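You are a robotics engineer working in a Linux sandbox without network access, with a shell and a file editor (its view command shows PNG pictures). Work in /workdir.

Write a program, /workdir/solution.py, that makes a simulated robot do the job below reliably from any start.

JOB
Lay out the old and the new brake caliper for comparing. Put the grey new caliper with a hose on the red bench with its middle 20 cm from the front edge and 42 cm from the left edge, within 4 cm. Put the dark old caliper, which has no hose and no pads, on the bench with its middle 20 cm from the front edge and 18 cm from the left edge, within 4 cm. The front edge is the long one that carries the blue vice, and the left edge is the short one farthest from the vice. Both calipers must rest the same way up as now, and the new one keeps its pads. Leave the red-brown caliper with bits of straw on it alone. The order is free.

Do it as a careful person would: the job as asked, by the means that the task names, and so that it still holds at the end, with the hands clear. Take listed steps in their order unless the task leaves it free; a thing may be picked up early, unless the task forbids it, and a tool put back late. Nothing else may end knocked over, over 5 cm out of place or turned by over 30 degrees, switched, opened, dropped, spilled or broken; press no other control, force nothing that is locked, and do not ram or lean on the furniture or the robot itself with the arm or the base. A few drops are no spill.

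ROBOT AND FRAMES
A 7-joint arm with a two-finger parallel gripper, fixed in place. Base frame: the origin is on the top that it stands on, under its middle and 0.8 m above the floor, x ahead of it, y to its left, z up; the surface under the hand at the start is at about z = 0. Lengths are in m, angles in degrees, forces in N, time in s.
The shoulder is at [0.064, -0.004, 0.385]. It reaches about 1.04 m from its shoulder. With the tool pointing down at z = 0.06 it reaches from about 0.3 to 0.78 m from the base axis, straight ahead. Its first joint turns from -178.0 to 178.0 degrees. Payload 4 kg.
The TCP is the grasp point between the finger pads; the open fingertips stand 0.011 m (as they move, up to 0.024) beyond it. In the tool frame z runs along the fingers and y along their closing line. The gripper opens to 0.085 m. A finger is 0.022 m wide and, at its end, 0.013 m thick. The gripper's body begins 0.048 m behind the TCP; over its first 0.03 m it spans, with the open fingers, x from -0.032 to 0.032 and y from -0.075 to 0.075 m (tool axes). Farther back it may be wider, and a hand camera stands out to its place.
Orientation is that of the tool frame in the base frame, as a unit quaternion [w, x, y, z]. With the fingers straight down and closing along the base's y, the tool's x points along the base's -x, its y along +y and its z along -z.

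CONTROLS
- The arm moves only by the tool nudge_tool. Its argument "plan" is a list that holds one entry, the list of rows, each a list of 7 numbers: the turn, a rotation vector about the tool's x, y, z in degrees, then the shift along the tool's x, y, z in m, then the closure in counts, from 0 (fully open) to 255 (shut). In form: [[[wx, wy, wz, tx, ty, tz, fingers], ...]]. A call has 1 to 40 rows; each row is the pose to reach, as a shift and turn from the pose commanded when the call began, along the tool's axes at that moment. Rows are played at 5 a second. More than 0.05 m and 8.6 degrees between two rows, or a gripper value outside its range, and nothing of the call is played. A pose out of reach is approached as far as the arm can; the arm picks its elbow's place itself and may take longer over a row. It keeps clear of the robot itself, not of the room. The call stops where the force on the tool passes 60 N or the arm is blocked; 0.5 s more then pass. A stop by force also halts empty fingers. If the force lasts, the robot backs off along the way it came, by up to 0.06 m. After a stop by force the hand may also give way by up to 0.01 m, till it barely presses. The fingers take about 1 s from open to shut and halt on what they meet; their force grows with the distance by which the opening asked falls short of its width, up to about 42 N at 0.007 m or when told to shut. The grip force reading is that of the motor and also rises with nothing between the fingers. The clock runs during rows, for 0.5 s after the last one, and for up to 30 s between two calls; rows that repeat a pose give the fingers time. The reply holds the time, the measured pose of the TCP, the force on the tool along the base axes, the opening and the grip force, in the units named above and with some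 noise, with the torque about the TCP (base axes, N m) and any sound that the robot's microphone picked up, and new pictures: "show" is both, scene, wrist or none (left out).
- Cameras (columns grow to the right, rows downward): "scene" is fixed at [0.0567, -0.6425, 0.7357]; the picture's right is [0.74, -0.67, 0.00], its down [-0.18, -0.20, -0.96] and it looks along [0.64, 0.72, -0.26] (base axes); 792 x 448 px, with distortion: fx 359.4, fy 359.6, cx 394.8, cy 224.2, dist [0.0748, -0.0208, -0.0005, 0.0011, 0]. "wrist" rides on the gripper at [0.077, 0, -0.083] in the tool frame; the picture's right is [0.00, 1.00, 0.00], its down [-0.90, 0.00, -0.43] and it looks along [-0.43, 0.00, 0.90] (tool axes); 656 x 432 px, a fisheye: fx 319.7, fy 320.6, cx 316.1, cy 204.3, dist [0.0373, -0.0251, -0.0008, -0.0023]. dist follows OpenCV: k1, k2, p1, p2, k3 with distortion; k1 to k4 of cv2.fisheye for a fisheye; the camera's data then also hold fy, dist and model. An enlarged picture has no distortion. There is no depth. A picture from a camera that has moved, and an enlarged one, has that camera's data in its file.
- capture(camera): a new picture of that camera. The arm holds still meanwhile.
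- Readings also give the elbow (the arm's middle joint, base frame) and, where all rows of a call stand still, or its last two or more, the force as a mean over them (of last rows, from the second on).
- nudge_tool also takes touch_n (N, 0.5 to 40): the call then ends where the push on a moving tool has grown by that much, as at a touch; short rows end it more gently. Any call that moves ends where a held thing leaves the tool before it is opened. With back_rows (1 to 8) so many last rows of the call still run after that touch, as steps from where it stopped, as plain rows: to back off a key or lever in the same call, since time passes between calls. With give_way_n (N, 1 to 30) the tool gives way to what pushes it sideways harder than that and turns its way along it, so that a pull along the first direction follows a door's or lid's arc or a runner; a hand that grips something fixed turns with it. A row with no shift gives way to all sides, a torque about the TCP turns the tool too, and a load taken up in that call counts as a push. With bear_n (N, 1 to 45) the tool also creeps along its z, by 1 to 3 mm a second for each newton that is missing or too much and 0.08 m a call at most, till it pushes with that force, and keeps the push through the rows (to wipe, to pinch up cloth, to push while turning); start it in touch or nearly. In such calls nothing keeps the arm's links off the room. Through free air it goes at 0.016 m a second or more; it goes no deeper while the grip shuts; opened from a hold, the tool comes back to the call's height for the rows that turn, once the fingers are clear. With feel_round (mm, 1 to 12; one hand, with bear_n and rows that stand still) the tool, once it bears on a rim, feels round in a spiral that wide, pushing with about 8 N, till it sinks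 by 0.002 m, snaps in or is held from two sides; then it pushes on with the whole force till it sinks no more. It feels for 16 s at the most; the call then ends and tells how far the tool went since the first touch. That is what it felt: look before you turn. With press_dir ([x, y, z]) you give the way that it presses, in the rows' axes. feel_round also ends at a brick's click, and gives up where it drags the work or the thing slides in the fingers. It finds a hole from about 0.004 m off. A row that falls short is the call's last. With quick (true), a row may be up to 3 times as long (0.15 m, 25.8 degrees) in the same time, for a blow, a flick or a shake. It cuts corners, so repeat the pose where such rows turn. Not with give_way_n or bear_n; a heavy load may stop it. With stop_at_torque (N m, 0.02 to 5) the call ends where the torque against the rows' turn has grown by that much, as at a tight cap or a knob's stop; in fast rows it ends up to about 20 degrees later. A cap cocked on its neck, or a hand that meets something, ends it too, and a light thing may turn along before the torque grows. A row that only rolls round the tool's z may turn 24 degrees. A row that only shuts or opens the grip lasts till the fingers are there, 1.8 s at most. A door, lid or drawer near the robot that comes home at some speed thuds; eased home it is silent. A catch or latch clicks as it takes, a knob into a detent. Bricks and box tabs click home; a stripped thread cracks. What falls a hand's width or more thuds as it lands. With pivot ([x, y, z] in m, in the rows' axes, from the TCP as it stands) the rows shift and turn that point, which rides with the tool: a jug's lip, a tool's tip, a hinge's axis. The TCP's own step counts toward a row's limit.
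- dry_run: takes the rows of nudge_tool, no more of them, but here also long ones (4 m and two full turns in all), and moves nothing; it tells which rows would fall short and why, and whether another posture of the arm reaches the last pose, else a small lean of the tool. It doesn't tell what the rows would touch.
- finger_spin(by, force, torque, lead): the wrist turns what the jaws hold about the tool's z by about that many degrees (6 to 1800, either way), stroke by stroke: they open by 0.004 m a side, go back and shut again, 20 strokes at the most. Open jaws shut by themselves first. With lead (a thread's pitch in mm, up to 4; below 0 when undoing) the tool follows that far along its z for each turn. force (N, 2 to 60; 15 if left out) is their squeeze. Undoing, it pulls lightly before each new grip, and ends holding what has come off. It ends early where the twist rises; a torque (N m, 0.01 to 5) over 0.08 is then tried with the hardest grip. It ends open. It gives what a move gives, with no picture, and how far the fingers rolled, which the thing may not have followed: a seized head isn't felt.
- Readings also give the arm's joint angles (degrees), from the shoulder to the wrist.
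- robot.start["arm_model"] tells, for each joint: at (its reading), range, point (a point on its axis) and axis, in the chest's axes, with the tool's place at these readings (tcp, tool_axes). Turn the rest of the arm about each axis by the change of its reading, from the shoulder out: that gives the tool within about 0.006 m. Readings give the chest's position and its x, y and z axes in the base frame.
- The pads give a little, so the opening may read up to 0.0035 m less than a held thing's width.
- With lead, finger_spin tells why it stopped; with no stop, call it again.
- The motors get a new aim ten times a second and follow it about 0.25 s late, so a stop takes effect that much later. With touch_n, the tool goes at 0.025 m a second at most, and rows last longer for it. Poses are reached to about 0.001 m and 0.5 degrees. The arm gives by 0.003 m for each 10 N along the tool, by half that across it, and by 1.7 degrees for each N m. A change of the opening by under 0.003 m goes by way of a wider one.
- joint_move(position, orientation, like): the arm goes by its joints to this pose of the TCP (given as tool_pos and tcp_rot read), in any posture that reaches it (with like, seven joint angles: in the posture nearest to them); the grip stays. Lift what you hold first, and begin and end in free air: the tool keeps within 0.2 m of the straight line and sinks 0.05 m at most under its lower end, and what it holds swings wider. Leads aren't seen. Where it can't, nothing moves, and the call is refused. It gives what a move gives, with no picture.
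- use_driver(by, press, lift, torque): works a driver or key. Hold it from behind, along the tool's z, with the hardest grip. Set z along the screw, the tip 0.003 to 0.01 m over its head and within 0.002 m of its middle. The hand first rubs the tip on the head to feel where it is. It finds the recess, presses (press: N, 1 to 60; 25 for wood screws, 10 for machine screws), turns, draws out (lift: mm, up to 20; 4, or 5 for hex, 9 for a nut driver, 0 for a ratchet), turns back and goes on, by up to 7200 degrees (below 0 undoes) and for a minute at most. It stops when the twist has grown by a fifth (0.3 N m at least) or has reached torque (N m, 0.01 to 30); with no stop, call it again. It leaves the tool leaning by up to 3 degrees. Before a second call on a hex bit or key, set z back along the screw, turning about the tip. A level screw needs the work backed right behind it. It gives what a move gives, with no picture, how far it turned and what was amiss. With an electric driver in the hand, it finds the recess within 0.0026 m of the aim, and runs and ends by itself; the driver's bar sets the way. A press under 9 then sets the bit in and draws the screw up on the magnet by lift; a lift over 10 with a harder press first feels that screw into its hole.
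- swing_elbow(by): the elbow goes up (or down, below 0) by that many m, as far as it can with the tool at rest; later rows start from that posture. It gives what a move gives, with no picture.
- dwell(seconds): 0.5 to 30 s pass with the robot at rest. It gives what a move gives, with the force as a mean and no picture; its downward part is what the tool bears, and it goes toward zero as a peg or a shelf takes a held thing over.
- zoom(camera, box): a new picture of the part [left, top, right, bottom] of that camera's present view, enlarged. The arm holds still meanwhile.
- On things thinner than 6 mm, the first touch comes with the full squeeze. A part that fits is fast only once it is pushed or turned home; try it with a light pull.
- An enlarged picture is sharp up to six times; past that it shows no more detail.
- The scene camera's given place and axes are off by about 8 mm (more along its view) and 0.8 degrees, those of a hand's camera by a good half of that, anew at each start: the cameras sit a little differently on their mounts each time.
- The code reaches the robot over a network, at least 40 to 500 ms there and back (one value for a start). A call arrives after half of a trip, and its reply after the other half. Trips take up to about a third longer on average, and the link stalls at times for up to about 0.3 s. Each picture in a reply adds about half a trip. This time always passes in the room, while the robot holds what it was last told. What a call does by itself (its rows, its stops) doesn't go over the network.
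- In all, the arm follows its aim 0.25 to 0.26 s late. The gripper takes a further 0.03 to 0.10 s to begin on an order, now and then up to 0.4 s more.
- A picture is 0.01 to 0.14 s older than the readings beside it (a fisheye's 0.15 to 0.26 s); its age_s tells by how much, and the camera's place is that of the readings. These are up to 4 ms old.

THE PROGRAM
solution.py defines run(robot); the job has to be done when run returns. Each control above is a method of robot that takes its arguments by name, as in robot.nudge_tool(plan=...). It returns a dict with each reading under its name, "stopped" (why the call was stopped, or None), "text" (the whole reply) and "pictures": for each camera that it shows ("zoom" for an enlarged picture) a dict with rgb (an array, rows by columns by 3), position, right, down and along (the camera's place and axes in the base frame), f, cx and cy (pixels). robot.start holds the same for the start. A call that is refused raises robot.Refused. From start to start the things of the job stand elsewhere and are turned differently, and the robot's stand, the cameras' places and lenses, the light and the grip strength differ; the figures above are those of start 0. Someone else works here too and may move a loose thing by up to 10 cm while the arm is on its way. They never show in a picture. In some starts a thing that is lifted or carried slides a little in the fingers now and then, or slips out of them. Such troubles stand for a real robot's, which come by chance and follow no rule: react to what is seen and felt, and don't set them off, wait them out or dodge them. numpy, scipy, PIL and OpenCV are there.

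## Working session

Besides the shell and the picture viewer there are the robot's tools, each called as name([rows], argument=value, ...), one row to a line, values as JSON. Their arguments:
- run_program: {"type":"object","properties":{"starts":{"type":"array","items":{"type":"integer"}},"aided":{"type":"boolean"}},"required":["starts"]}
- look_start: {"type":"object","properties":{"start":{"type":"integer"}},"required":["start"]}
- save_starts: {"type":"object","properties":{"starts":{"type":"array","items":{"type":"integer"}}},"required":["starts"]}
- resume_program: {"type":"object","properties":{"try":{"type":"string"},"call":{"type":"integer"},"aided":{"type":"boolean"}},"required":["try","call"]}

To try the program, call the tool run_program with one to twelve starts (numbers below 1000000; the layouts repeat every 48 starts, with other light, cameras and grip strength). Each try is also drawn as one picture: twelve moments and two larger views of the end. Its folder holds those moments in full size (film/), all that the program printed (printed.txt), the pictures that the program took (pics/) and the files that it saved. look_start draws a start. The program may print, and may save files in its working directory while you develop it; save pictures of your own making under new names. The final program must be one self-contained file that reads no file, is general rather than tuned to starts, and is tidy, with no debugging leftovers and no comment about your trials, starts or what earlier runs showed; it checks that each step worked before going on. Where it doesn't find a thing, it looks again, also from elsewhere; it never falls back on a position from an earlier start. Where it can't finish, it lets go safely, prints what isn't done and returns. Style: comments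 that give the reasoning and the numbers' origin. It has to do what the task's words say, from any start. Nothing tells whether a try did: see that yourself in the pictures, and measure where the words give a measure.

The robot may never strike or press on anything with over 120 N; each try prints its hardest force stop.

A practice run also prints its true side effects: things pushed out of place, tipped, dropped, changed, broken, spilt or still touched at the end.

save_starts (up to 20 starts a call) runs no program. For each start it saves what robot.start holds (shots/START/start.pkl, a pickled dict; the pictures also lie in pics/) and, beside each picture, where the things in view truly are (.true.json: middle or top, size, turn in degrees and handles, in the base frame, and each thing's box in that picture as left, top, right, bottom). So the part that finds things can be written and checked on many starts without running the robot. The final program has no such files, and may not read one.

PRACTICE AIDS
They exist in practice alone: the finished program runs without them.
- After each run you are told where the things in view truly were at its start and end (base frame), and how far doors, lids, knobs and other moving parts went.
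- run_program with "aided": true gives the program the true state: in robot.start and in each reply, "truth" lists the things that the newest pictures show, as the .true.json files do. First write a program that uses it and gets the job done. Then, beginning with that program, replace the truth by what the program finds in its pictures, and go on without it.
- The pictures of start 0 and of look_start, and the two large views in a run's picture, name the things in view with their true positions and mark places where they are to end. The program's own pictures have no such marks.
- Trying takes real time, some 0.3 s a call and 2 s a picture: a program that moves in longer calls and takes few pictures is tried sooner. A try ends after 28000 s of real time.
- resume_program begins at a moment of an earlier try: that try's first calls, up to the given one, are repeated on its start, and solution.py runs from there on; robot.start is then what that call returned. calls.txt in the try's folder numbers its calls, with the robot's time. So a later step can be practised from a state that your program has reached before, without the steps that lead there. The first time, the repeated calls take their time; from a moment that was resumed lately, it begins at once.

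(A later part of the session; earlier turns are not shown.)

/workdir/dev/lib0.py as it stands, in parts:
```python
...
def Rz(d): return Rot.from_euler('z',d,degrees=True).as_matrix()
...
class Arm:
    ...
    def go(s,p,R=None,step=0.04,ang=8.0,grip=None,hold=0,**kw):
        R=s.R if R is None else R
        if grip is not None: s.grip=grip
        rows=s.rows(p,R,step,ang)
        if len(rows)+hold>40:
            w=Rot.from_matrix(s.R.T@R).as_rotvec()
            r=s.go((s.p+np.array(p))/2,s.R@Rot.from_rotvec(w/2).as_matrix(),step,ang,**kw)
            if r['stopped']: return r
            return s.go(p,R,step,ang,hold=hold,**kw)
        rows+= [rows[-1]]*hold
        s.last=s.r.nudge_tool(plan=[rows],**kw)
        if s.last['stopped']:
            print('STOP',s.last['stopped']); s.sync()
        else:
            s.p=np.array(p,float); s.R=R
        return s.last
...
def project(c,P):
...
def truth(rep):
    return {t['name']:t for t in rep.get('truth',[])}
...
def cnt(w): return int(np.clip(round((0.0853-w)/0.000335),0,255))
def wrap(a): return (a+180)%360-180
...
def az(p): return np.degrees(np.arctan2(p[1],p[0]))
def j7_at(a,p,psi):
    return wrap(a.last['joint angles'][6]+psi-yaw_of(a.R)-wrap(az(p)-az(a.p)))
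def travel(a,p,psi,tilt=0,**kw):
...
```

run_program(starts=[0,1,2,4], aided=true)

```text
start 0: the program ran to its end; ended at 107 s after 48 calls; force stops 0; side effects: none; picture: runs/011_start0/film.png
truly, at the start (base frame, m): grey-brown brake caliper middle [0.699, 0.056, 0.036], turned -155.0 degrees; old dirty brake caliper middle [0.492, 0.306, 0.036], turned 94.0 degrees; old dirty brake caliper bleed screw middle [0.42, 0.323, 0.039], turned to 0.0 degrees (shut 0.0, open 90.0); old dirty brake caliper right sleeve middle [0.464, 0.353, 0.035], slid to 0.0 (shut 0.0, open 0.058); old dirty brake caliper piston middle [0.493, 0.306, 0.037], slid to 0.0084 (shut 0.0, open 0.016); old dirty brake caliper left sleeve middle [0.471, 0.255, 0.035], slid to 0.0 (shut 0.0, open 0.058)
truly, at the end (base frame, m): grey-brown brake caliper middle [0.28, 0.2, 0.036], turned -136.0 degrees; red workbench top top [0.057, -0.269, 0.0], turned -135.0 degrees; old dirty brake caliper middle [0.45, 0.364, 0.036], turned 93.0 degrees; brake hose middle [0.379, 0.143, 0.095], turned to -0.1 degrees (shut 0.0, open 50.0); brake hose middle [0.365, 0.147, 0.088], turned to 0.5 degrees (shut 0.0, open 50.0); brake hose middle [0.393, 0.142, 0.101], turned to 0.5 degrees (shut 0.0, open 50.0); brake hose middle [0.352, 0.15, 0.08], turned to -0.1 degrees (shut 0.0, open 50.0); brake hose middle [0.34, 0.149, 0.071], turned to 0.5 degrees (shut 0.0, open 50.0); brake hose middle [0.44, 0.153, 0.111], turned to -0.0 degrees (shut 0.0, open 50.0); hose fitting middle [0.328, 0.146, 0.061], turned to 0.0 degrees (shut 0.0, open 10.0); clean new inner brake pad middle [0.267, 0.214, 0.041], turned -136.0 degrees; grey-brown brake caliper bleed screw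 middle [0.345, 0.164, 0.039], turned to -0.0 degrees (shut 0.0, open 90.0); clean new outer brake pad middle [0.234, 0.248, 0.041], turned -136.0 degrees; old dirty brake caliper left sleeve middle [0.427, 0.314, 0.035], slid to -0.0 (shut 0.0, open 0.058); old dirty brake caliper bleed screw middle [0.377, 0.383, 0.039], turned to 0.0 degrees (shut 0.0, open 90.0); old dirty brake caliper piston middle [0.45, 0.364, 0.037], slid to 0.0084 (shut 0.0, open 0.016)
truly, parts that move: old dirty brake caliper bleed screw turns from 0 (shut) to 90 (open) degrees: 0 at the start, 0 to 0 on the way, 0 at the end; old dirty brake caliper right sleeve slides from 0 (shut) to 58 (open) mm: 0 at the start, 0 to 0 on the way, -0 at the end; old dirty brake caliper piston slides from 0 (shut) to 16 (open) mm: 8.4 at the start, 8.4 to 8.4 on the way, 8.4 at the end; old dirty brake caliper left sleeve slides from 0 (shut) to 58 (open) mm: 0 at the start, 0 to 0 on the way, -0 at the end; spray button slides from 0 (shut) to 3 (open) mm: -0 at the start, -0 to -0 on the way, -0 at the end; hose fitting turns from 0 (shut) to 10 (open) degrees: 0 at the start, 0 to 0 on the way, 0 at the end; black clamp lever turns from 0 (shut) to 24 (open) degrees: -0 at the start, -0 to -0 on the way, -0 at the end; brake hose turns from 0 (shut) to 50 (open) degrees: 0.1 at the start, 0.1 to 0.1 on the way, 0.1 at the end
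STOP stopped in row 4: the force on the tool changed by as much as was asked; the commanded pose now lies on the row's line, as far along as the tool got
old shut tcp [-1.0, 32.0, 66.0] dyaw 0 tilt 0 F [-5.0, 4.0, 18.0] Tz 0.21 w 0.0615 24.8 j7 -6.1
old drag tcp [0.0, 31.0, 66.0] dyaw 0 tilt 0 F [-7.0, -7.0, 18.0] Tz -0.15 w 0.0611 23.5 j7 -15.6
miss [12. -3.]
STOP stopped in row 4: the force on the tool changed by as much as was asked; the commanded pose now lies on the row's line, as far along as the tool got
old shut tcp [-0.0, 31.0, 66.0] dyaw -0 tilt 0 F [-7.0, 4.0, 21.0] Tz 0.01 w 0.0614 24.7 j7 -15.9
old drag tcp [-0.0, 31.0, 66.0] dyaw -0 tilt 0 F [-9.0, -6.0, 17.0] Tz -0.1 w 0.0614 25.1 j7 -16.2
miss [12. -3.]
STOP stopped in row 4: the force on the tool changed by as much as was asked; the commanded pose now lies on the row's line, as far along as the tool got
old shut tcp [0.0, 32.0, 66.0] dyaw -0 tilt 0 F [-1.0, 2.0, 18.0] Tz -0.19 w 0.0611 24.6 j7 -16.5
old drag tcp [0.0, 32.0, 66.0] dyaw -0 tilt 0 F [-4.0, -6.0, 15.0] Tz -0.16 w 0.0611 24.6 j7 -16.5
miss [12. -3.]
STOP stopped in row 4: the force on the tool changed by as much as was asked; the commanded pose now lies on the row's line, as far along as the tool got
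old shut tcp [1.0, 30.0, 66.0] dyaw -0 tilt 0 F [-4.0, 3.0, 19.0] Tz -0.19 w 0.0612 24.3 j7 -16.8
old drag tcp [1.0, 30.0, 66.0] dyaw -0 tilt 0 F [-6.0, -10.0, 17.0] Tz 0.02 w 0.0612 23.7 j7 -17.1
miss [12. -3.]
STOP stopped in row 4: the force on the tool changed by as much as was asked; the commanded pose now lies on the row's line, as far along as the tool got
gre shut tcp [-0.0, 33.0, 66.0] dyaw 0 tilt 0 F [9.0, -4.0, 17.0] Tz -0.23 w 0.0618 25.0 j7 115.4
gre drag tcp [1.0, 30.0, 69.0] dyaw 0 tilt 0 F [-8.0, 11.0, 12.0] Tz -0.25 w 0.0586 17.7 j7 112.5
gre drag tcp [0.0, 27.0, 69.0] dyaw -0 tilt 0 F [-6.0, 12.0, 16.0] Tz -0.26 w 0.0585 12.0 j7 101.6
gre drag tcp [1.0, 27.0, 69.0] dyaw -0 tilt 0 F [-9.0, 8.0, 16.0] Tz -0.3 w 0.0586 14.0 j7 99.6
miss [11.  2.]

start 1: the program ran to its end; ended at 67 s after 29 calls; force stops 0; side effects: none; picture: runs/011_start1/film.png
truly, at the start (base frame, m): grey-brown brake caliper middle [0.455, 0.534, 0.036], turned -111.0 degrees; red workbench top top [0.23, -0.15, 0.0], turned -90.0 degrees; old dirty brake caliper middle [0.15, 0.581, 0.036], turned 124.0 degrees; old dirty brake caliper bleed screw middle [0.078, 0.56, 0.039], turned to 0.0 degrees (shut 0.0, open 90.0)
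truly, at the end (base frame, m): grey-brown brake caliper middle [0.057, 0.34, 0.036], turned -93.0 degrees; red workbench top top [0.23, -0.15, 0.0], turned -90.0 degrees; old dirty brake caliper middle [0.044, 0.579, 0.036], turned 116.0 degrees; brake hose middle [0.168, 0.366, 0.095], turned to -0.3 degrees (shut 0.0, open 50.0); brake hose middle [0.156, 0.359, 0.088], turned to 0.5 degrees (shut 0.0, open 50.0); brake hose middle [0.179, 0.374, 0.101], turned to 0.5 degrees (shut 0.0, open 50.0); brake hose middle [0.144, 0.352, 0.08], turned to -0.2 degrees (shut 0.0, open 50.0); brake hose middle [0.136, 0.343, 0.071], turned to 0.6 degrees (shut 0.0, open 50.0); brake hose middle [0.206, 0.414, 0.111], turned to -0.0 degrees (shut 0.0, open 50.0); hose fitting middle [0.129, 0.333, 0.061], turned to 0.0 degrees (shut 0.0, open 10.0); clean new inner brake pad middle [0.038, 0.341, 0.041], turned -93.0 degrees; grey-brown brake caliper bleed screw middle [0.129, 0.358, 0.039], turned to 0.0 degrees (shut 0.0, open 90.0); clean new outer brake pad middle [-0.01, 0.344, 0.041], turned -93.0 degrees; old dirty brake caliper left sleeve middle [0.044, 0.524, 0.035], slid to 0.0 (shut 0.0, open 0.058); old dirty brake caliper piston middle [0.045, 0.579, 0.037], slid to 0.0084 (shut 0.0, open 0.016); old dirty brake caliper bleed screw middle [-0.029, 0.567, 0.039], turned to 0.0 degrees (shut 0.0, open 90.0)
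truly, parts that move: old dirty brake caliper bleed screw turns from 0 (shut) to 90 (open) degrees: 0 at the start, 0 to 0 on the way, 0 at the end; old dirty brake caliper piston slides from 0 (shut) to 16 (open) mm: 8.4 at the start, 8.4 to 8.4 on the way, 8.4 at the end; spray button slides from 0 (shut) to 3 (open) mm: -0 at the start, -0 to -0 on the way, -0 at the end; hose fitting turns from 0 (shut) to 10 (open) degrees: 0 at the start, 0 to 0 on the way, 0 at the end; brake hose turns from 0 (shut) to 50 (open) degrees: 0.1 at the start, 0.1 to 0.1 on the way, 0.1 at the end; old dirty brake caliper right sleeve slides from 0 (shut) to 58 (open) mm: 0 at the start, 0 to 0 on the way, 0 at the end; old dirty brake caliper left sleeve slides from 0 (shut) to 58 (open) mm: 0 at the start, 0 to 0 on the way, 0 at the end; brake hose turns from 0 (shut) to 50 (open) degrees: 0.1 at the start, 0.1 to 0.2 on the way, 0.2 at the end
STOP stopped in row 4: the force on the tool changed by as much as was asked; the commanded pose now lies on the row's line, as far along as the tool got
old shut tcp [-0.0, 31.0, 66.0] dyaw -0 tilt 0 F [-5.0, 3.0, 16.0] Tz 0.18 w 0.0615 19.8 j7 -50.6
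old drag tcp [0.0, 31.0, 66.0] dyaw 0 tilt 0 F [-5.0, -11.0, 12.0] Tz -0.12 w 0.0613 18.3 j7 -60.0
miss [11.  5.]
STOP stopped in row 4: the force on the tool changed by as much as was asked; the commanded pose now lies on the row's line, as far along as the tool got
old shut tcp [0.0, 33.0, 66.0] dyaw -0 tilt 0 F [-4.0, 2.0, 17.0] Tz -0.11 w 0.0611 20.9 j7 -59.7
old drag tcp [0.0, 33.0, 66.0] dyaw -0 tilt 0 F [-6.0, -6.0, 17.0] Tz 0.0 w 0.0611 20.6 j7 -60.2
miss [10.  5.]
STOP stopped in row 4: the force on the tool changed by as much as was asked; the commanded pose now lies on the row's line, as far along as the tool got
gre shut tcp [-0.0, 32.0, 66.0] dyaw 0 tilt 0 F [9.0, -3.0, 16.0] Tz 0.02 w 0.061 17.2 j7 97.2
gre drag tcp [1.0, 31.0, 67.0] dyaw 0 tilt 0 F [-10.0, 8.0, 9.0] Tz -0.12 w 0.0598 12.9 j7 90.6
gre drag tcp [1.0, 30.0, 67.0] dyaw 0 tilt 0 F [-8.0, 10.0, 15.0] Tz -0.22 w 0.0598 12.9 j7 71.2
MOVED drag t 62.4 old dirty brake caliper ([0.06, 0.575, 0.036], 123.0, 0) ([0.044, 0.579, 0.036], 116.0, 0)
gre drag tcp [1.0, 28.0, 68.0] dyaw 1 tilt 0 F [-10.0, 8.0, 18.0] Tz -0.33 w 0.0603 14.8 j7 54.3
miss [ 6. 10.]

start 2: the program ran to its end; ended at 98 s after 40 calls; force stops 0; side effects: none; picture: runs/011_start2/film.png
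truly, at the start (base frame, m): grey-brown brake caliper middle [0.454, 0.534, 0.036], turned -110.0 degrees; red workbench top top [0.23, -0.15, 0.0], turned -90.0 degrees; old dirty brake caliper middle [0.243, 0.597, 0.036], turned -87.0 degrees; spray button middle [0.391, 0.673, 0.214], slid to -0.0 (shut 0.0, open 0.003); old dirty brake caliper piston middle [0.242, 0.597, 0.037], slid to 0.0084 (shut 0.0, open 0.016); old dirty brake caliper bleed screw middle [0.315, 0.579, 0.039], turned to 0.0 degrees (shut 0.0, open 90.0); brake cleaner can middle [0.391, 0.673, 0.103], turned -160.0 degrees; clean new outer brake pad middle [0.392, 0.557, 0.041], turned -110.0 degrees; clean new inner brake pad middle [0.436, 0.541, 0.041], turned -110.0 degrees
truly, at the end (base frame, m): grey-brown brake caliper middle [0.053, 0.341, 0.036], turned -71.0 degrees; red workbench top top [0.23, -0.15, 0.0], turned -90.0 degrees; old dirty brake caliper middle [0.05, 0.594, 0.036], turned -88.0 degrees; brake hose middle [0.146, 0.407, 0.095], turned to -0.0 degrees (shut 0.0, open 50.0); brake hose middle [0.137, 0.396, 0.088], turned to 0.7 degrees (shut 0.0, open 50.0); brake hose middle [0.153, 0.419, 0.101], turned to 0.5 degrees (shut 0.0, open 50.0); brake hose middle [0.129, 0.386, 0.08], turned to -0.1 degrees (shut 0.0, open 50.0); brake hose middle [0.125, 0.374, 0.071], turned to 0.7 degrees (shut 0.0, open 50.0); brake hose middle [0.162, 0.466, 0.112], turned to 0.1 degrees (shut 0.0, open 50.0); hose fitting middle [0.123, 0.362, 0.061], turned to 0.0 degrees (shut 0.0, open 10.0); clean new inner brake pad middle [0.035, 0.335, 0.041], turned -71.0 degrees; grey-brown brake caliper bleed screw middle [0.113, 0.385, 0.039], turned to 0.0 degrees (shut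 0.0, open 90.0); clean new outer brake pad middle [-0.01, 0.319, 0.041], turned -71.0 degrees; old dirty brake caliper bleed screw middle [0.122, 0.575, 0.039], turned to 0.0 degrees (shut 0.0, open 90.0); old dirty brake caliper piston middle [0.05, 0.594, 0.037], slid to 0.0084 (shut 0.0, open 0.016)
truly, parts that move: spray button slides from 0 (shut) to 3 (open) mm: -0 at the start, -0 to -0 on the way, -0 at the end; old dirty brake caliper piston slides from 0 (shut) to 16 (open) mm: 8.4 at the start, 8.4 to 8.4 on the way, 8.4 at the end; old dirty brake caliper bleed screw turns from 0 (shut) to 90 (open) degrees: 0 at the start, 0 to 0 on the way, 0 at the end; red clamp lever turns from 0 (shut) to 24 (open) degrees: 5.7 at the start, 5.7 to 5.7 on the way, 5.7 at the end; brake hose turns from 0 (shut) to 50 (open) degrees: 0.1 at the start, 0.1 to 0.2 on the way, 0.2 at the end; hose fitting turns from 0 (shut) to 10 (open) degrees: 0 at the start, 0 to 0 on the way, 0 at the end; brake hose turns from 0 (shut) to 50 (open) degrees: -0 at the start, -0.1 to -0 on the way, -0.1 at the end; brake hose turns from 0 (shut) to 50 (open) degrees: 0.1 at the start, 0.1 to 0.1 on the way, 0.1 at the end
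STOP stopped in row 4: the force on the tool changed by as much as was asked; the commanded pose now lies on the row's line, as far along as the tool got
old shut tcp [0.0, 32.0, 66.0] dyaw -0 tilt 0 F [4.0, -1.0, 14.0] Tz 0.05 w 0.0614 21.6 j7 113.0
old drag tcp [0.0, 28.0, 67.0] dyaw 0 tilt 0 F [-1.0, 10.0, 14.0] Tz -0.1 w 0.0606 15.2 j7 95.7
miss [11.  5.]
STOP stopped in row 4: the force on the tool changed by as much as was asked; the commanded pose now lies on the row's line, as far along as the tool got
old shut tcp [-1.0, 32.0, 66.0] dyaw 0 tilt 0 F [2.0, -0.0, 15.0] Tz -0.04 w 0.0616 22.2 j7 96.1
old drag tcp [-0.0, 28.0, 66.0] dyaw -1 tilt 0 F [2.0, 10.0, 15.0] Tz 0.2 w 0.0613 16.3 j7 94.2
miss [10.  5.]
STOP stopped in row 4: the force on the tool changed by as much as was asked; the commanded pose now lies on the row's line, as far along as the tool got
gre shut tcp [0.0, 32.0, 66.0] dyaw -0 tilt 0 F [4.0, -1.0, 14.0] Tz 0.11 w 0.0611 21.3 j7 111.3
gre drag tcp [0.0, 28.0, 68.0] dyaw 0 tilt 0 F [-9.0, 10.0, 10.0] Tz -0.23 w 0.0597 13.0 j7 108.8
gre drag tcp [2.0, 27.0, 68.0] dyaw -0 tilt 0 F [-6.0, 14.0, 17.0] Tz -0.18 w 0.0597 13.4 j7 96.1
MOVED drag t 62.9 old dirty brake caliper ([0.06, 0.575, 0.036], -88.0, 0) ([0.044, 0.574, 0.036], -104.0, 0)
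gre drag tcp [1.0, 27.0, 67.0] dyaw -0 tilt 0 F [-10.0, 11.0, 26.0] Tz -0.33 w 0.06 16.6 j7 93.6
STOP stopped in row 3: the held thing left the tool; the commanded pose is now the measured one
MOVED up t 66.1 grey-brown brake caliper ([0.058, 0.347, 0.036], -91.0, 0) ([0.054, 0.344, 0.036], -90.0, 0)
miss [ 3. 14.]
STOP stopped in row 4: the force on the tool changed by as much as was asked; the commanded pose now lies on the row's line, as far along as the tool got
gre shut tcp [0.0, 33.0, 65.0] dyaw -0 tilt 0 F [1.0, 1.0, 19.0] Tz 0.02 w 0.0615 22.5 j7 83.3
gre drag tcp [1.0, 32.0, 65.0] dyaw -0 tilt 0 F [-4.0, 13.0, 20.0] Tz -0.02 w 0.0615 22.2 j7 77.7
MOVED drag t 86.2 old dirty brake caliper ([0.044, 0.574, 0.036], -104.0, 0) ([0.05, 0.594, 0.036], -88.0, 0)
gre drag tcp [-1.0, 37.0, 66.0] dyaw -2 tilt 0 F [7.0, -11.0, 18.0] Tz 0.32 w 0.0615 21.4 j7 102.5
gre drag tcp [1.0, 29.0, 66.0] dyaw 0 tilt 0 F [-5.0, 12.0, 18.0] Tz -0.3 w 0.061 18.3 j7 93.3
miss [ 3. 11.]

start 4: the program ran to its end; ended at 146 s after 58 calls; force stops 0; side effects: none; picture: runs/011_start4/film.png
truly, at the start (base frame, m): grey-brown brake caliper middle [0.455, 0.534, 0.036], turned -111.0 degrees; red workbench top top [0.23, -0.15, 0.0], turned -90.0 degrees; old dirty brake caliper middle [0.152, 0.586, 0.036], turned 111.0 degrees; spray button middle [0.391, 0.673, 0.214], slid to -0.0 (shut 0.0, open 0.003); old dirty brake caliper piston middle [0.152, 0.586, 0.037], slid to 0.0084 (shut 0.0, open 0.016); clean new outer brake pad middle [0.392, 0.557, 0.041], turned -111.0 degrees; brake cleaner can middle [0.391, 0.673, 0.103], turned -160.0 degrees; clean new inner brake pad middle [0.437, 0.541, 0.041], turned -111.0 degrees; red charger clamp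 middle [0.593, 0.502, 0.235], turned 25.0 degrees; old dirty brake caliper bleed screw middle [0.077, 0.581, 0.039], turned to 0.0 degrees (shut 0.0, open 90.0); red clamp lever middle [0.59, 0.501, 0.208], turned to 5.7 degrees (shut 0.0, open 24.0); black charger clamp middle [0.447, 0.396, 0.012], turned 56.0 degrees; hose fitting middle [0.522, 0.506, 0.061], turned to 0.0 degrees (shut 0.0, open 10.0); brake hose middle [0.531, 0.514, 0.071], turned to 0.1 degrees (shut 0.0, open 50.0); brake hose middle [0.542, 0.52, 0.08], turned to -0.0 degrees (shut 0.0, open 50.0); brake hose middle [0.555, 0.523, 0.088], turned to 0.1 degrees (shut 0.0, open 50.0)
truly, at the end (base frame, m): grey-brown brake caliper middle [0.052, 0.34, 0.036], turned -74.0 degrees; red workbench top top [0.23, -0.15, 0.0], turned -90.0 degrees; old dirty brake caliper middle [0.073, 0.583, 0.036], turned 128.0 degrees; brake hose middle [0.147, 0.402, 0.095], turned to -0.1 degrees (shut 0.0, open 50.0); brake hose middle [0.138, 0.391, 0.088], turned to 0.6 degrees (shut 0.0, open 50.0); brake hose middle [0.156, 0.414, 0.101], turned to 0.6 degrees (shut 0.0, open 50.0); brake hose middle [0.13, 0.381, 0.08], turned to -0.1 degrees (shut 0.0, open 50.0); brake hose middle [0.125, 0.37, 0.071], turned to 0.6 degrees (shut 0.0, open 50.0); brake hose middle [0.167, 0.46, 0.111], turned to 0.1 degrees (shut 0.0, open 50.0); hose fitting middle [0.122, 0.358, 0.061], turned to 0.0 degrees (shut 0.0, open 10.0); clean new inner brake pad middle [0.033, 0.335, 0.041], turned -74.0 degrees; grey-brown brake caliper bleed screw middle [0.114, 0.381, 0.039], turned to 0.0 degrees (shut 0.0, open 90.0); clean new outer brake pad middle [-0.012, 0.321, 0.041], turned -74.0 degrees; old dirty brake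 caliper left sleeve middle [0.083, 0.529, 0.035], slid to 0.0 (shut 0.0, open 0.058); old dirty brake caliper bleed screw middle [0.003, 0.557, 0.039], turned to 0.0 degrees (shut 0.0, open 90.0); old dirty brake caliper piston middle [0.073, 0.583, 0.037], slid to 0.0084 (shut 0.0, open 0.016)
truly, parts that move: spray button slides from 0 (shut) to 3 (open) mm: -0 at the start, -0 to -0 on the way, -0 at the end; old dirty brake caliper piston slides from 0 (shut) to 16 (open) mm: 8.4 at the start, 8.4 to 8.4 on the way, 8.4 at the end; old dirty brake caliper bleed screw turns from 0 (shut) to 90 (open) degrees: 0 at the start, 0 to 0 on the way, 0 at the end; red clamp lever turns from 0 (shut) to 24 (open) degrees: 5.7 at the start, 5.7 to 5.7 on the way, 5.7 at the end; hose fitting turns from 0 (shut) to 10 (open) degrees: 0 at the start, 0 to 0 on the way, 0 at the end; brake hose turns from 0 (shut) to 50 (open) degrees: 0.1 at the start, 0.1 to 0.3 on the way, 0.3 at the end; brake hose turns from 0 (shut) to 50 (open) degrees: -0 at the start, -0 to -0 on the way, -0 at the end; brake hose turns from 0 (shut) to 50 (open) degrees: 0.1 at the start, 0.1 to 0.1 on the way, 0.1 at the end
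 0 F [-2.0, -10.0, 15.0] Tz 0.02 w 0.062 14.6 j7 -46.3
miss [16.  5.]
STOP stopped in row 4: the force on the tool changed by as much as was asked; the commanded pose now lies on the row's line, as far along as the tool got
old shut tcp [-0.0, 31.0, 66.0] dyaw 0 tilt 0 F [-3.0, 0.0, 14.0] Tz 0.02 w 0.0611 14.2 j7 -46.5
old drag tcp [0.0, 33.0, 66.0] dyaw 0 tilt 0 F [-3.0, -11.0, 12.0] Tz 0.07 w 0.0611 15.0 j7 -47.4
miss [14.  4.]
STOP stopped in row 4: the force on the tool changed by as much as was asked; the commanded pose now lies on the row's line, as far along as the tool got
old shut tcp [0.0, 32.0, 65.0] dyaw -0 tilt 0 F [-6.0, 2.0, 18.0] Tz 0.02 w 0.0614 13.3 j7 -48.0
old drag tcp [0.0, 32.0, 65.0] dyaw -0 tilt 0 F [-5.0, -11.0, 15.0] Tz 0.25 w 0.0614 13.0 j7 -48.8
miss [14.  4.]
STOP stopped in row 4: the force on the tool changed by as much as was asked; the commanded pose now lies on the row's line, as far along as the tool got
old shut tcp [0.0, 31.0, 65.0] dyaw -0 tilt 0 F [-6.0, -0.0, 15.0] Tz 0.15 w 0.0611 13.7 j7 -48.2
old drag tcp [-0.0, 32.0, 66.0] dyaw 1 tilt 0 F [-3.0, -9.0, 14.0] Tz 0.05 w 0.0611 13.8 j7 -49.2
miss [12.  4.]
STOP stopped in row 4: the force on the tool changed by as much as was asked; the commanded pose now lies on the row's line, as far along as the tool got
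gre shut tcp [-0.0, 32.0, 65.0] dyaw 0 tilt 0 F [10.0, -3.0, 16.0] Tz 0.06 w 0.0614 14.5 j7 111.2
gre drag tcp [1.0, 30.0, 67.0] dyaw 0 tilt 0 F [-8.0, 9.0, 11.0] Tz -0.19 w 0.0602 11.6 j7 108.2
gre drag tcp [1.0, 28.0, 66.0] dyaw -0 tilt 0 F [-5.0, 11.0, 14.0] Tz -0.29 w 0.0606 12.6 j7 96.7
MOVED drag t 106.4 old dirty brake caliper ([0.062, 0.574, 0.036], 108.0, 0) ([0.014, 0.573, 0.036], 71.0, 0)
gre drag tcp [1.0, 27.0, 66.0] dyaw -0 tilt 0 F [-9.0, 9.0, 19.0] Tz -0.31 w 0.0606 11.8 j7 96.5
miss [ 8. 11.]
STOP stopped in row 4: the force on the tool changed by as much as was asked; the commanded pose now lies on the row's line, as far along as the tool got
gre shut tcp [0.0, 32.0, 65.0] dyaw -0 tilt 0 F [3.0, -0.0, 24.0] Tz 0.07 w 0.0619 13.8 j7 80.8
gre drag tcp [0.0, 32.0, 65.0] dyaw -0 tilt 0 F [-8.0, 15.0, 22.0] Tz 0.19 w 0.0618 14.0 j7 75.2
MOVED drag t 133.7 old dirty brake caliper ([0.014, 0.573, 0.036], 71.0, 0) ([0.072, 0.583, 0.036], 128.0, 0)
gre drag tcp [-0.0, 36.0, 66.0] dyaw -4 tilt 0 F [9.0, -17.0, 18.0] Tz 0.59 w 0.0628 16.1 j7 100.0
gre drag tcp [0.0, 32.0, 66.0] dyaw 1 tilt 0 F [-7.0, 10.0, 17.0] Tz -0.2 w 0.0608 12.8 j7 88.6
miss [ 1. 10.]
```

```bash
cd /workdir; cat > dev/exp8.py <<'E'
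def run(robot):
    a=Arm(robot); T=truth(robot.start); NEW='grey-brown brake caliper'; OLD='old dirty brake caliper'
    n=T[NEW]; rot=round((n['yaw']+110.4)/45)*45; o=np.array(n['centre'])*[1,1,0]-Rz(rot)@[.4545,.534,0]
    B=lambda x,y,z=0:o+Rz(rot)@[x,y,z]
    seen={}; out=[]
    def note(rep,tag):
        for k,t in truth(rep).items():
            if 'size' in t and 'centre' in t and 'pad' not in k:
                if k in seen and np.linalg.norm(np.subtract(seen[k]['centre'],t['centre']))>0.004:
                    f=lambda t:(np.round(Rz(-rot)@(np.array(t['centre'])-o),3).tolist(),wrap(t['yaw']-rot),t['tilt'])
                    print('MOVED',tag,'t',a.last['time'],k,f(seen[k]),f(t))
                seen[k]=t
        for k,c in rep['pictures'].items():
            out.append(dict(tag=tag,kind=k,cam=c,truth=dict(seen),tool=(a.last['tool_pos'],a.last['tcp_rot']),width=a.last['width'],q=a.last['joint angles']))
    def zoom(tag,target):
        c=[x for x in out if x['kind']=='wrist'][-1]['cam']
        u=project(c,target); h=c['f']*.17/np.linalg.norm(target-c['position'])
        note(robot.zoom(camera='wrist',box=[int(max(0,u[0]-h)),int(max(0,u[1]-h)),int(min(655,u[0]+h)),int(min(431,u[1]+h))]),tag)
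    note(robot.start,'start')
    b=np.radians(rot+70+np.random.default_rng(int(abs(a.p[0])*1e4)).uniform(-12,12)); S=np.array([.43*np.cos(b),.43*np.sin(b),.44])
    a.go([*a.p[:2],.38])
    for j in (135,45,-45,-135): note(travel(a,S,az(S)-180+j,show='wrist'),'survey')
    note(travel(a,S,rot-90,-35,show='wrist'),'far')
    note(travel(a,B(.05,.55,.36),rot,show='wrist'),'corner')
    for N in (OLD,NEW):
        for k in range(3):
            t=seen[N]; c=np.array(t['centre'])*[1,1,0]; th=t['yaw']; G=lambda y,z,x=0:c+Rz(th)@[x,y,z]
            psi=th+90
            if N==OLD and abs(j7_at(a,c,psi))>125: psi+=180
            H=c*min(1,.68/np.linalg.norm(c))+[0,0,.33]
            d=-120 if j7_at(a,c,psi)>0 else 120
            note(travel(a,H,psi+d,show='wrist'),'hover'+N[:3]); zoom('hover'+N[:3],c+[0,0,.037])
            note(travel(a,H,psi,show='wrist'),'hover'+N[:3]); zoom('hover'+N[:3],c+[0,0,.037])
            if np.linalg.norm(np.array(seen[N]['centre'])[:2]-c[:2])>.004: continue
            note(a.go(G(0,.12),grip=cnt(.076),hold=2,show='wrist'),'low'+N[:3])
            if np.linalg.norm(np.array(seen[N]['centre'])[:2]-c[:2])<.004:
                a.go(G(.032,.09)); a.go(G(.032,.05),touch_n=6,step=.01); note(a.go(a.p,hold=1,show='wrist'),'seat'+N[:3]); a.go(G(.032,.1)); a.go(G(0,.12))
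            a.go(H,grip=0)
            if np.linalg.norm(np.array(seen[N]['centre'])[:2]-c[:2])<.004: break
    note(robot.capture(camera='scene'),'end')
    pickle.dump(dict(o=o,rot=rot,shots=out),open('shots.pkl','wb'))
E
sed -i "s/print('STOP',s.last\['stopped'\]); s.sync()/(print('STOP',s.last['stopped'][:60]) if 'as much as' not in s.last['stopped'] else 0); s.sync()/" dev/lib0.py
cat dev/lib0.py dev/exp8.py > solution.py
```

```text
(no output)
```

run_program(starts=[5,7,8,11,12,13,16,19,22,31,32,33], aided=true)

```text
start 5: the program ran to its end; ended at 71 s after 31 calls; force stops 0; side effects: none; picture: runs/012_start5/film.png
truly, at the start (base frame, m): grey-brown brake caliper middle [0.454, 0.484, 0.036], turned -110.0 degrees; red workbench top top [0.23, -0.2, 0.0], turned -90.0 degrees; old dirty brake caliper middle [0.194, 0.542, 0.036], turned 168.0 degrees; spray button middle [0.391, 0.623, 0.214], slid to -0.0 (shut 0.0, open 0.003); old dirty brake caliper piston middle [0.194, 0.543, 0.037], slid to 0.0084 (shut 0.0, open 0.016); brake cleaner can middle [0.391, 0.623, 0.103], turned -160.0 degrees; old dirty brake caliper bleed screw middle [0.158, 0.477, 0.039], turned to 0.0 degrees (shut 0.0, open 90.0); clean new outer brake pad middle [0.392, 0.507, 0.041], turned -110.0 degrees; clean new inner brake pad middle [0.436, 0.491, 0.041], turned -110.0 degrees; red charger clamp middle [0.593, 0.452, 0.235], turned 25.0 degrees; red clamp lever middle [0.59, 0.451, 0.208], turned to 5.7 degrees (shut 0.0, open 24.0); hose fitting middle [0.522, 0.456, 0.061], turned to 0.0 degrees (shut 0.0, open 10.0); brake hose middle [0.531, 0.464, 0.071], turned to 0.1 degrees (shut 0.0, open 50.0); brake hose middle [0.542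, 0.47, 0.08], turned to -0.0 degrees (shut 0.0, open 50.0); brake hose middle [0.555, 0.473, 0.088], turned to 0.1 degrees (shut 0.0, open 50.0); black charger clamp middle [0.447, 0.346, 0.012], turned 56.0 degrees
truly, at the end (base frame, m): grey-brown brake caliper middle [0.454, 0.484, 0.036], turned -110.0 degrees; red workbench top top [0.23, -0.2, 0.0], turned -90.0 degrees; old dirty brake caliper middle [0.194, 0.542, 0.036], turned 168.0 degrees; red charger clamp middle [0.593, 0.452, 0.235], turned 25.0 degrees; red clamp lever middle [0.59, 0.451, 0.208], turned to 5.7 degrees (shut 0.0, open 24.0); spray button middle [0.391, 0.623, 0.214], slid to -0.0 (shut 0.0, open 0.003); brake hose middle [0.568, 0.476, 0.095], turned to -0.0 degrees (shut 0.0, open 50.0); brake hose middle [0.555, 0.473, 0.088], turned to 0.2 degrees (shut 0.0, open 50.0); brake hose middle [0.582, 0.481, 0.1], turned to 0.2 degrees (shut 0.0, open 50.0); brake hose middle [0.542, 0.47, 0.08], turned to -0.0 degrees (shut 0.0, open 50.0); brake hose middle [0.531, 0.464, 0.071], turned to 0.2 degrees (shut 0.0, open 50.0); brake hose middle [0.619, 0.512, 0.11], turned to -0.0 degrees (shut 0.0, open 50.0); brake cleaner can middle [0.391, 0.623, 0.103], turned -160.0 degrees; hose fitting middle [0.522, 0.456, 0.061], turned to 0.0 degrees (shut 0.0, open 10.0); clean new inner brake pad middle [0.436, 0.491, 0.041], turned -110.0 degrees; clean new outer brake pad middle [0.392, 0.507, 0.041], turned -110.0 degrees
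truly, parts that move: spray button slides from 0 (shut) to 3 (open) mm: -0 at the start, -0 to -0 on the way, -0 at the end; old dirty brake caliper piston slides from 0 (shut) to 16 (open) mm: 8.4 at the start, 8.4 to 8.4 on the way, 8.4 at the end; old dirty brake caliper bleed screw turns from 0 (shut) to 90 (open) degrees: 0 at the start, 0 to 0 on the way, 0 at the end; red clamp lever turns from 0 (shut) to 24 (open) degrees: 5.7 at the start, 5.7 to 5.7 on the way, 5.7 at the end; hose fitting turns from 0 (shut) to 10 (open) degrees: 0 at the start, 0 to 0 on the way, 0 at the end; brake hose turns from 0 (shut) to 50 (open) degrees: 0.1 at the start, 0.1 to 0.2 on the way, 0.2 at the end; brake hose turns from 0 (shut) to 50 (open) degrees: -0 at the start, -0 to -0 on the way, -0 at the end; brake hose turns from 0 (shut) to 50 (open) degrees: 0.1 at the start, 0.1 to 0.1 on the way, 0.1 at the end

start 7: the program ran to its end; ended at 72 s after 31 calls; force stops 0; side effects: none; picture: runs/012_start7/film.png
truly, at the start (base frame, m): grey-brown brake caliper middle [0.455, 0.534, 0.036], turned -111.0 degrees; red workbench top top [0.23, -0.15, 0.0], turned -90.0 degrees; old dirty brake caliper middle [0.133, 0.596, 0.036], turned 154.0 degrees; old dirty brake caliper bleed screw middle [0.082, 0.542, 0.039], turned to 0.0 degrees (shut 0.0, open 90.0); old dirty brake caliper piston middle [0.133, 0.597, 0.037], slid to 0.0084 (shut 0.0, open 0.016)
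truly, at the end (base frame, m): grey-brown brake caliper middle [0.455, 0.534, 0.036], turned -111.0 degrees; red workbench top top [0.23, -0.15, 0.0], turned -90.0 degrees; old dirty brake caliper middle [0.119, 0.585, 0.036], turned 156.0 degrees; red charger clamp middle [0.593, 0.502, 0.235], turned 25.0 degrees; red clamp lever middle [0.59, 0.501, 0.208], turned to 5.7 degrees (shut 0.0, open 24.0); spray button middle [0.391, 0.673, 0.214], slid to -0.0 (shut 0.0, open 0.003); brake hose middle [0.555, 0.523, 0.088], turned to 0.2 degrees (shut 0.0, open 50.0); brake hose middle [0.568, 0.526, 0.095], turned to -0.0 degrees (shut 0.0, open 50.0); brake hose middle [0.542, 0.52, 0.08], turned to -0.0 degrees (shut 0.0, open 50.0); brake hose middle [0.582, 0.531, 0.1], turned to 0.2 degrees (shut 0.0, open 50.0); brake hose middle [0.531, 0.514, 0.071], turned to 0.2 degrees (shut 0.0, open 50.0); hose fitting middle [0.522, 0.506, 0.061], turned to 0.0 degrees (shut 0.0, open 10.0); brake cleaner can middle [0.391, 0.673, 0.103], turned -160.0 degrees; brake hose middle [0.619, 0.561, 0.11], turned to -0.0 degrees (shut 0.0, open 50.0); clean new inner brake pad middle [0.437, 0.541, 0.041], turned -111.0 degrees; clean new outer brake pad middle [0.392, 0.557, 0.041], turned -111.0 degrees
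truly, parts that move: old dirty brake caliper bleed screw turns from 0 (shut) to 90 (open) degrees: 0 at the start, 0 to 0 on the way, 0 at the end; old dirty brake caliper piston slides from 0 (shut) to 16 (open) mm: 8.4 at the start, 8.4 to 8.4 on the way, 8.4 at the end; old dirty brake caliper left sleeve slides from 0 (shut) to 58 (open) mm: 0 at the start, 0 to 0 on the way, -0 at the end; spray button slides from 0 (shut) to 3 (open) mm: -0 at the start, -0 to -0 on the way, -0 at the end; red clamp lever turns from 0 (shut) to 24 (open) degrees: 5.7 at the start, 5.7 to 5.7 on the way, 5.7 at the end; brake hose turns from 0 (shut) to 50 (open) degrees: 0.1 at the start, 0.1 to 0.2 on the way, 0.2 at the end; hose fitting turns from 0 (shut) to 10 (open) degrees: 0 at the start, 0 to 0 on the way, 0 at the end; brake hose turns from 0 (shut) to 50 (open) degrees: -0 at the start, -0 to -0 on the way, -0 at the end
MOVED hovergre t 52.4 old dirty brake caliper ([0.132, 0.596, 0.036], 154.0, 0) ([0.118, 0.585, 0.036], 156.0, 0)

start 8: the program ran to its end; ended at 73 s after 32 calls; force stops 0; side effects: none; picture: runs/012_start8/film.png
truly, at the start (base frame, m): grey-brown brake caliper middle [0.021, -0.663, 0.036], turned 115.0 degrees; red workbench top top [-0.304, -0.021, 0.0], turned 135.0 degrees; old dirty brake caliper middle [0.265, -0.514, 0.036], turned -174.0 degrees; red charger clamp middle [-0.1, -0.739, 0.235], turned -110.0 degrees; red clamp lever middle [-0.099, -0.736, 0.208], turned to 5.7 degrees (shut 0.0, open 24.0); black charger clamp middle [-0.071, -0.561, 0.012], turned -79.0 degrees; spray button middle [0.164, -0.717, 0.214], slid to -0.0 (shut 0.0, open 0.003); black clamp lever middle [-0.1, -0.565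, 0.012], turned to -0.0 degrees (shut 0.0, open 24.0); hose fitting middle [-0.046, -0.691, 0.061], turned to 0.0 degrees (shut 0.0, open 10.0); brake hose middle [-0.047, -0.703, 0.071], turned to 0.1 degrees (shut 0.0, open 50.0); clean new inner brake pad middle [0.038, -0.655, 0.041], turned 115.0 degrees; brake hose middle [-0.051, -0.715, 0.08], turned to -0.0 degrees (shut 0.0, open 50.0); clean new outer brake pad middle [0.081, -0.636, 0.041], turned 115.0 degrees; brake hose middle [-0.057, -0.727, 0.088], turned to 0.1 degrees (shut 0.0, open 50.0); brake hose middle [-0.065, -0.739, 0.095], turned to -0.0 degrees (shut 0.0, open 50.0); red clamp lead middle [-0.11, -0.511, -0.009]
truly, at the end (base frame, m): grey-brown brake caliper middle [0.021, -0.663, 0.036], turned 115.0 degrees; red workbench top top [-0.304, -0.021, 0.0], turned 135.0 degrees; old dirty brake caliper middle [0.265, -0.514, 0.036], turned -174.0 degrees; red charger clamp middle [-0.1, -0.739, 0.235], turned -110.0 degrees; red clamp lever middle [-0.099, -0.736, 0.208], turned to 5.7 degrees (shut 0.0, open 24.0); spray button middle [0.164, -0.717, 0.214], slid to -0.0 (shut 0.0, open 0.003); brake hose middle [-0.065, -0.739, 0.095], turned to -0.0 degrees (shut 0.0, open 50.0); brake hose middle [-0.057, -0.727, 0.088], turned to 0.2 degrees (shut 0.0, open 50.0); brake hose middle [-0.071, -0.752, 0.1], turned to 0.2 degrees (shut 0.0, open 50.0); brake hose middle [-0.051, -0.715, 0.08], turned to -0.0 degrees (shut 0.0, open 50.0); brake hose middle [-0.047, -0.703, 0.071], turned to 0.2 degrees (shut 0.0, open 50.0); brake hose middle [-0.076, -0.799, 0.11], turned to -0.0 degrees (shut 0.0, open 50.0); hose fitting middle [-0.046, -0.691, 0.061], turned to 0.0 degrees (shut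 0.0, open 10.0); brake cleaner can middle [0.164, -0.717, 0.103], turned 65.0 degrees; clean new inner brake pad middle [0.038, -0.655, 0.041], turned 115.0 degrees; grey-brown brake caliper piston middle [0.014, -0.667, 0.037], slid to 0.0 (shut 0.0, open 0.016)
truly, parts that move: red clamp lever turns from 0 (shut) to 24 (open) degrees: 5.7 at the start, 5.7 to 5.7 on the way, 5.7 at the end; spray button slides from 0 (shut) to 3 (open) mm: -0 at the start, -0 to -0 on the way, -0 at the end; black clamp lever turns from 0 (shut) to 24 (open) degrees: -0 at the start, -0 to -0 on the way, -0 at the end; hose fitting turns from 0 (shut) to 10 (open) degrees: 0 at the start, 0 to 0 on the way, 0 at the end; brake hose turns from 0 (shut) to 50 (open) degrees: 0.1 at the start, 0.1 to 0.2 on the way, 0.2 at the end; brake hose turns from 0 (shut) to 50 (open) degrees: -0 at the start, -0 to -0 on the way, -0 at the end; brake hose turns from 0 (shut) to 50 (open) degrees: 0.1 at the start, 0.1 to 0.1 on the way, 0.1 at the end; brake hose turns from 0 (shut) to 50 (open) degrees: -0 at the start, -0 to -0 on the way, -0 at the end

start 11: the program ran to its end; ended at 63 s after 31 calls; force stops 0; side effects: none; picture: runs/012_start11/film.png
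truly, at the start (base frame, m): grey-brown brake caliper middle [0.455, 0.534, 0.036], turned -111.0 degrees; red workbench top top [0.23, -0.15, 0.0], turned -90.0 degrees; old dirty brake caliper middle [0.173, 0.577, 0.036], turned 171.0 degrees; car battery middle [0.535, 0.135, 0.096], turned -90.0 degrees; red clamp lead middle [0.439, 0.334, -0.009]; black clamp lever middle [0.47, 0.379, 0.012], turned to -0.0 degrees (shut 0.0, open 24.0); black charger clamp middle [0.447, 0.396, 0.012], turned 56.0 degrees; red charger clamp middle [0.593, 0.502, 0.235], turned 25.0 degrees; red clamp lever middle [0.59, 0.501, 0.208], turned to 5.7 degrees (shut 0.0, open 24.0); hose fitting middle [0.522, 0.506, 0.061], turned to 0.0 degrees (shut 0.0, open 10.0); black clamp lead middle [0.444, 0.313, -0.089]; brake hose middle [0.531, 0.514, 0.071], turned to 0.1 degrees (shut 0.0, open 50.0); brake hose middle [0.542, 0.52, 0.08], turned to -0.0 degrees (shut 0.0, open 50.0); brake hose middle [0.555, 0.523, 0.088], turned to 0.1 degrees (shut 0.0, open 50.0); brake hose middle [0.569, 0.526, 0.095], turned to -0.0 degrees (shut 0.0, open 50.0); clean new inner brake pad middle [0.437, 0.541, 0.041], turned -111.0 degrees
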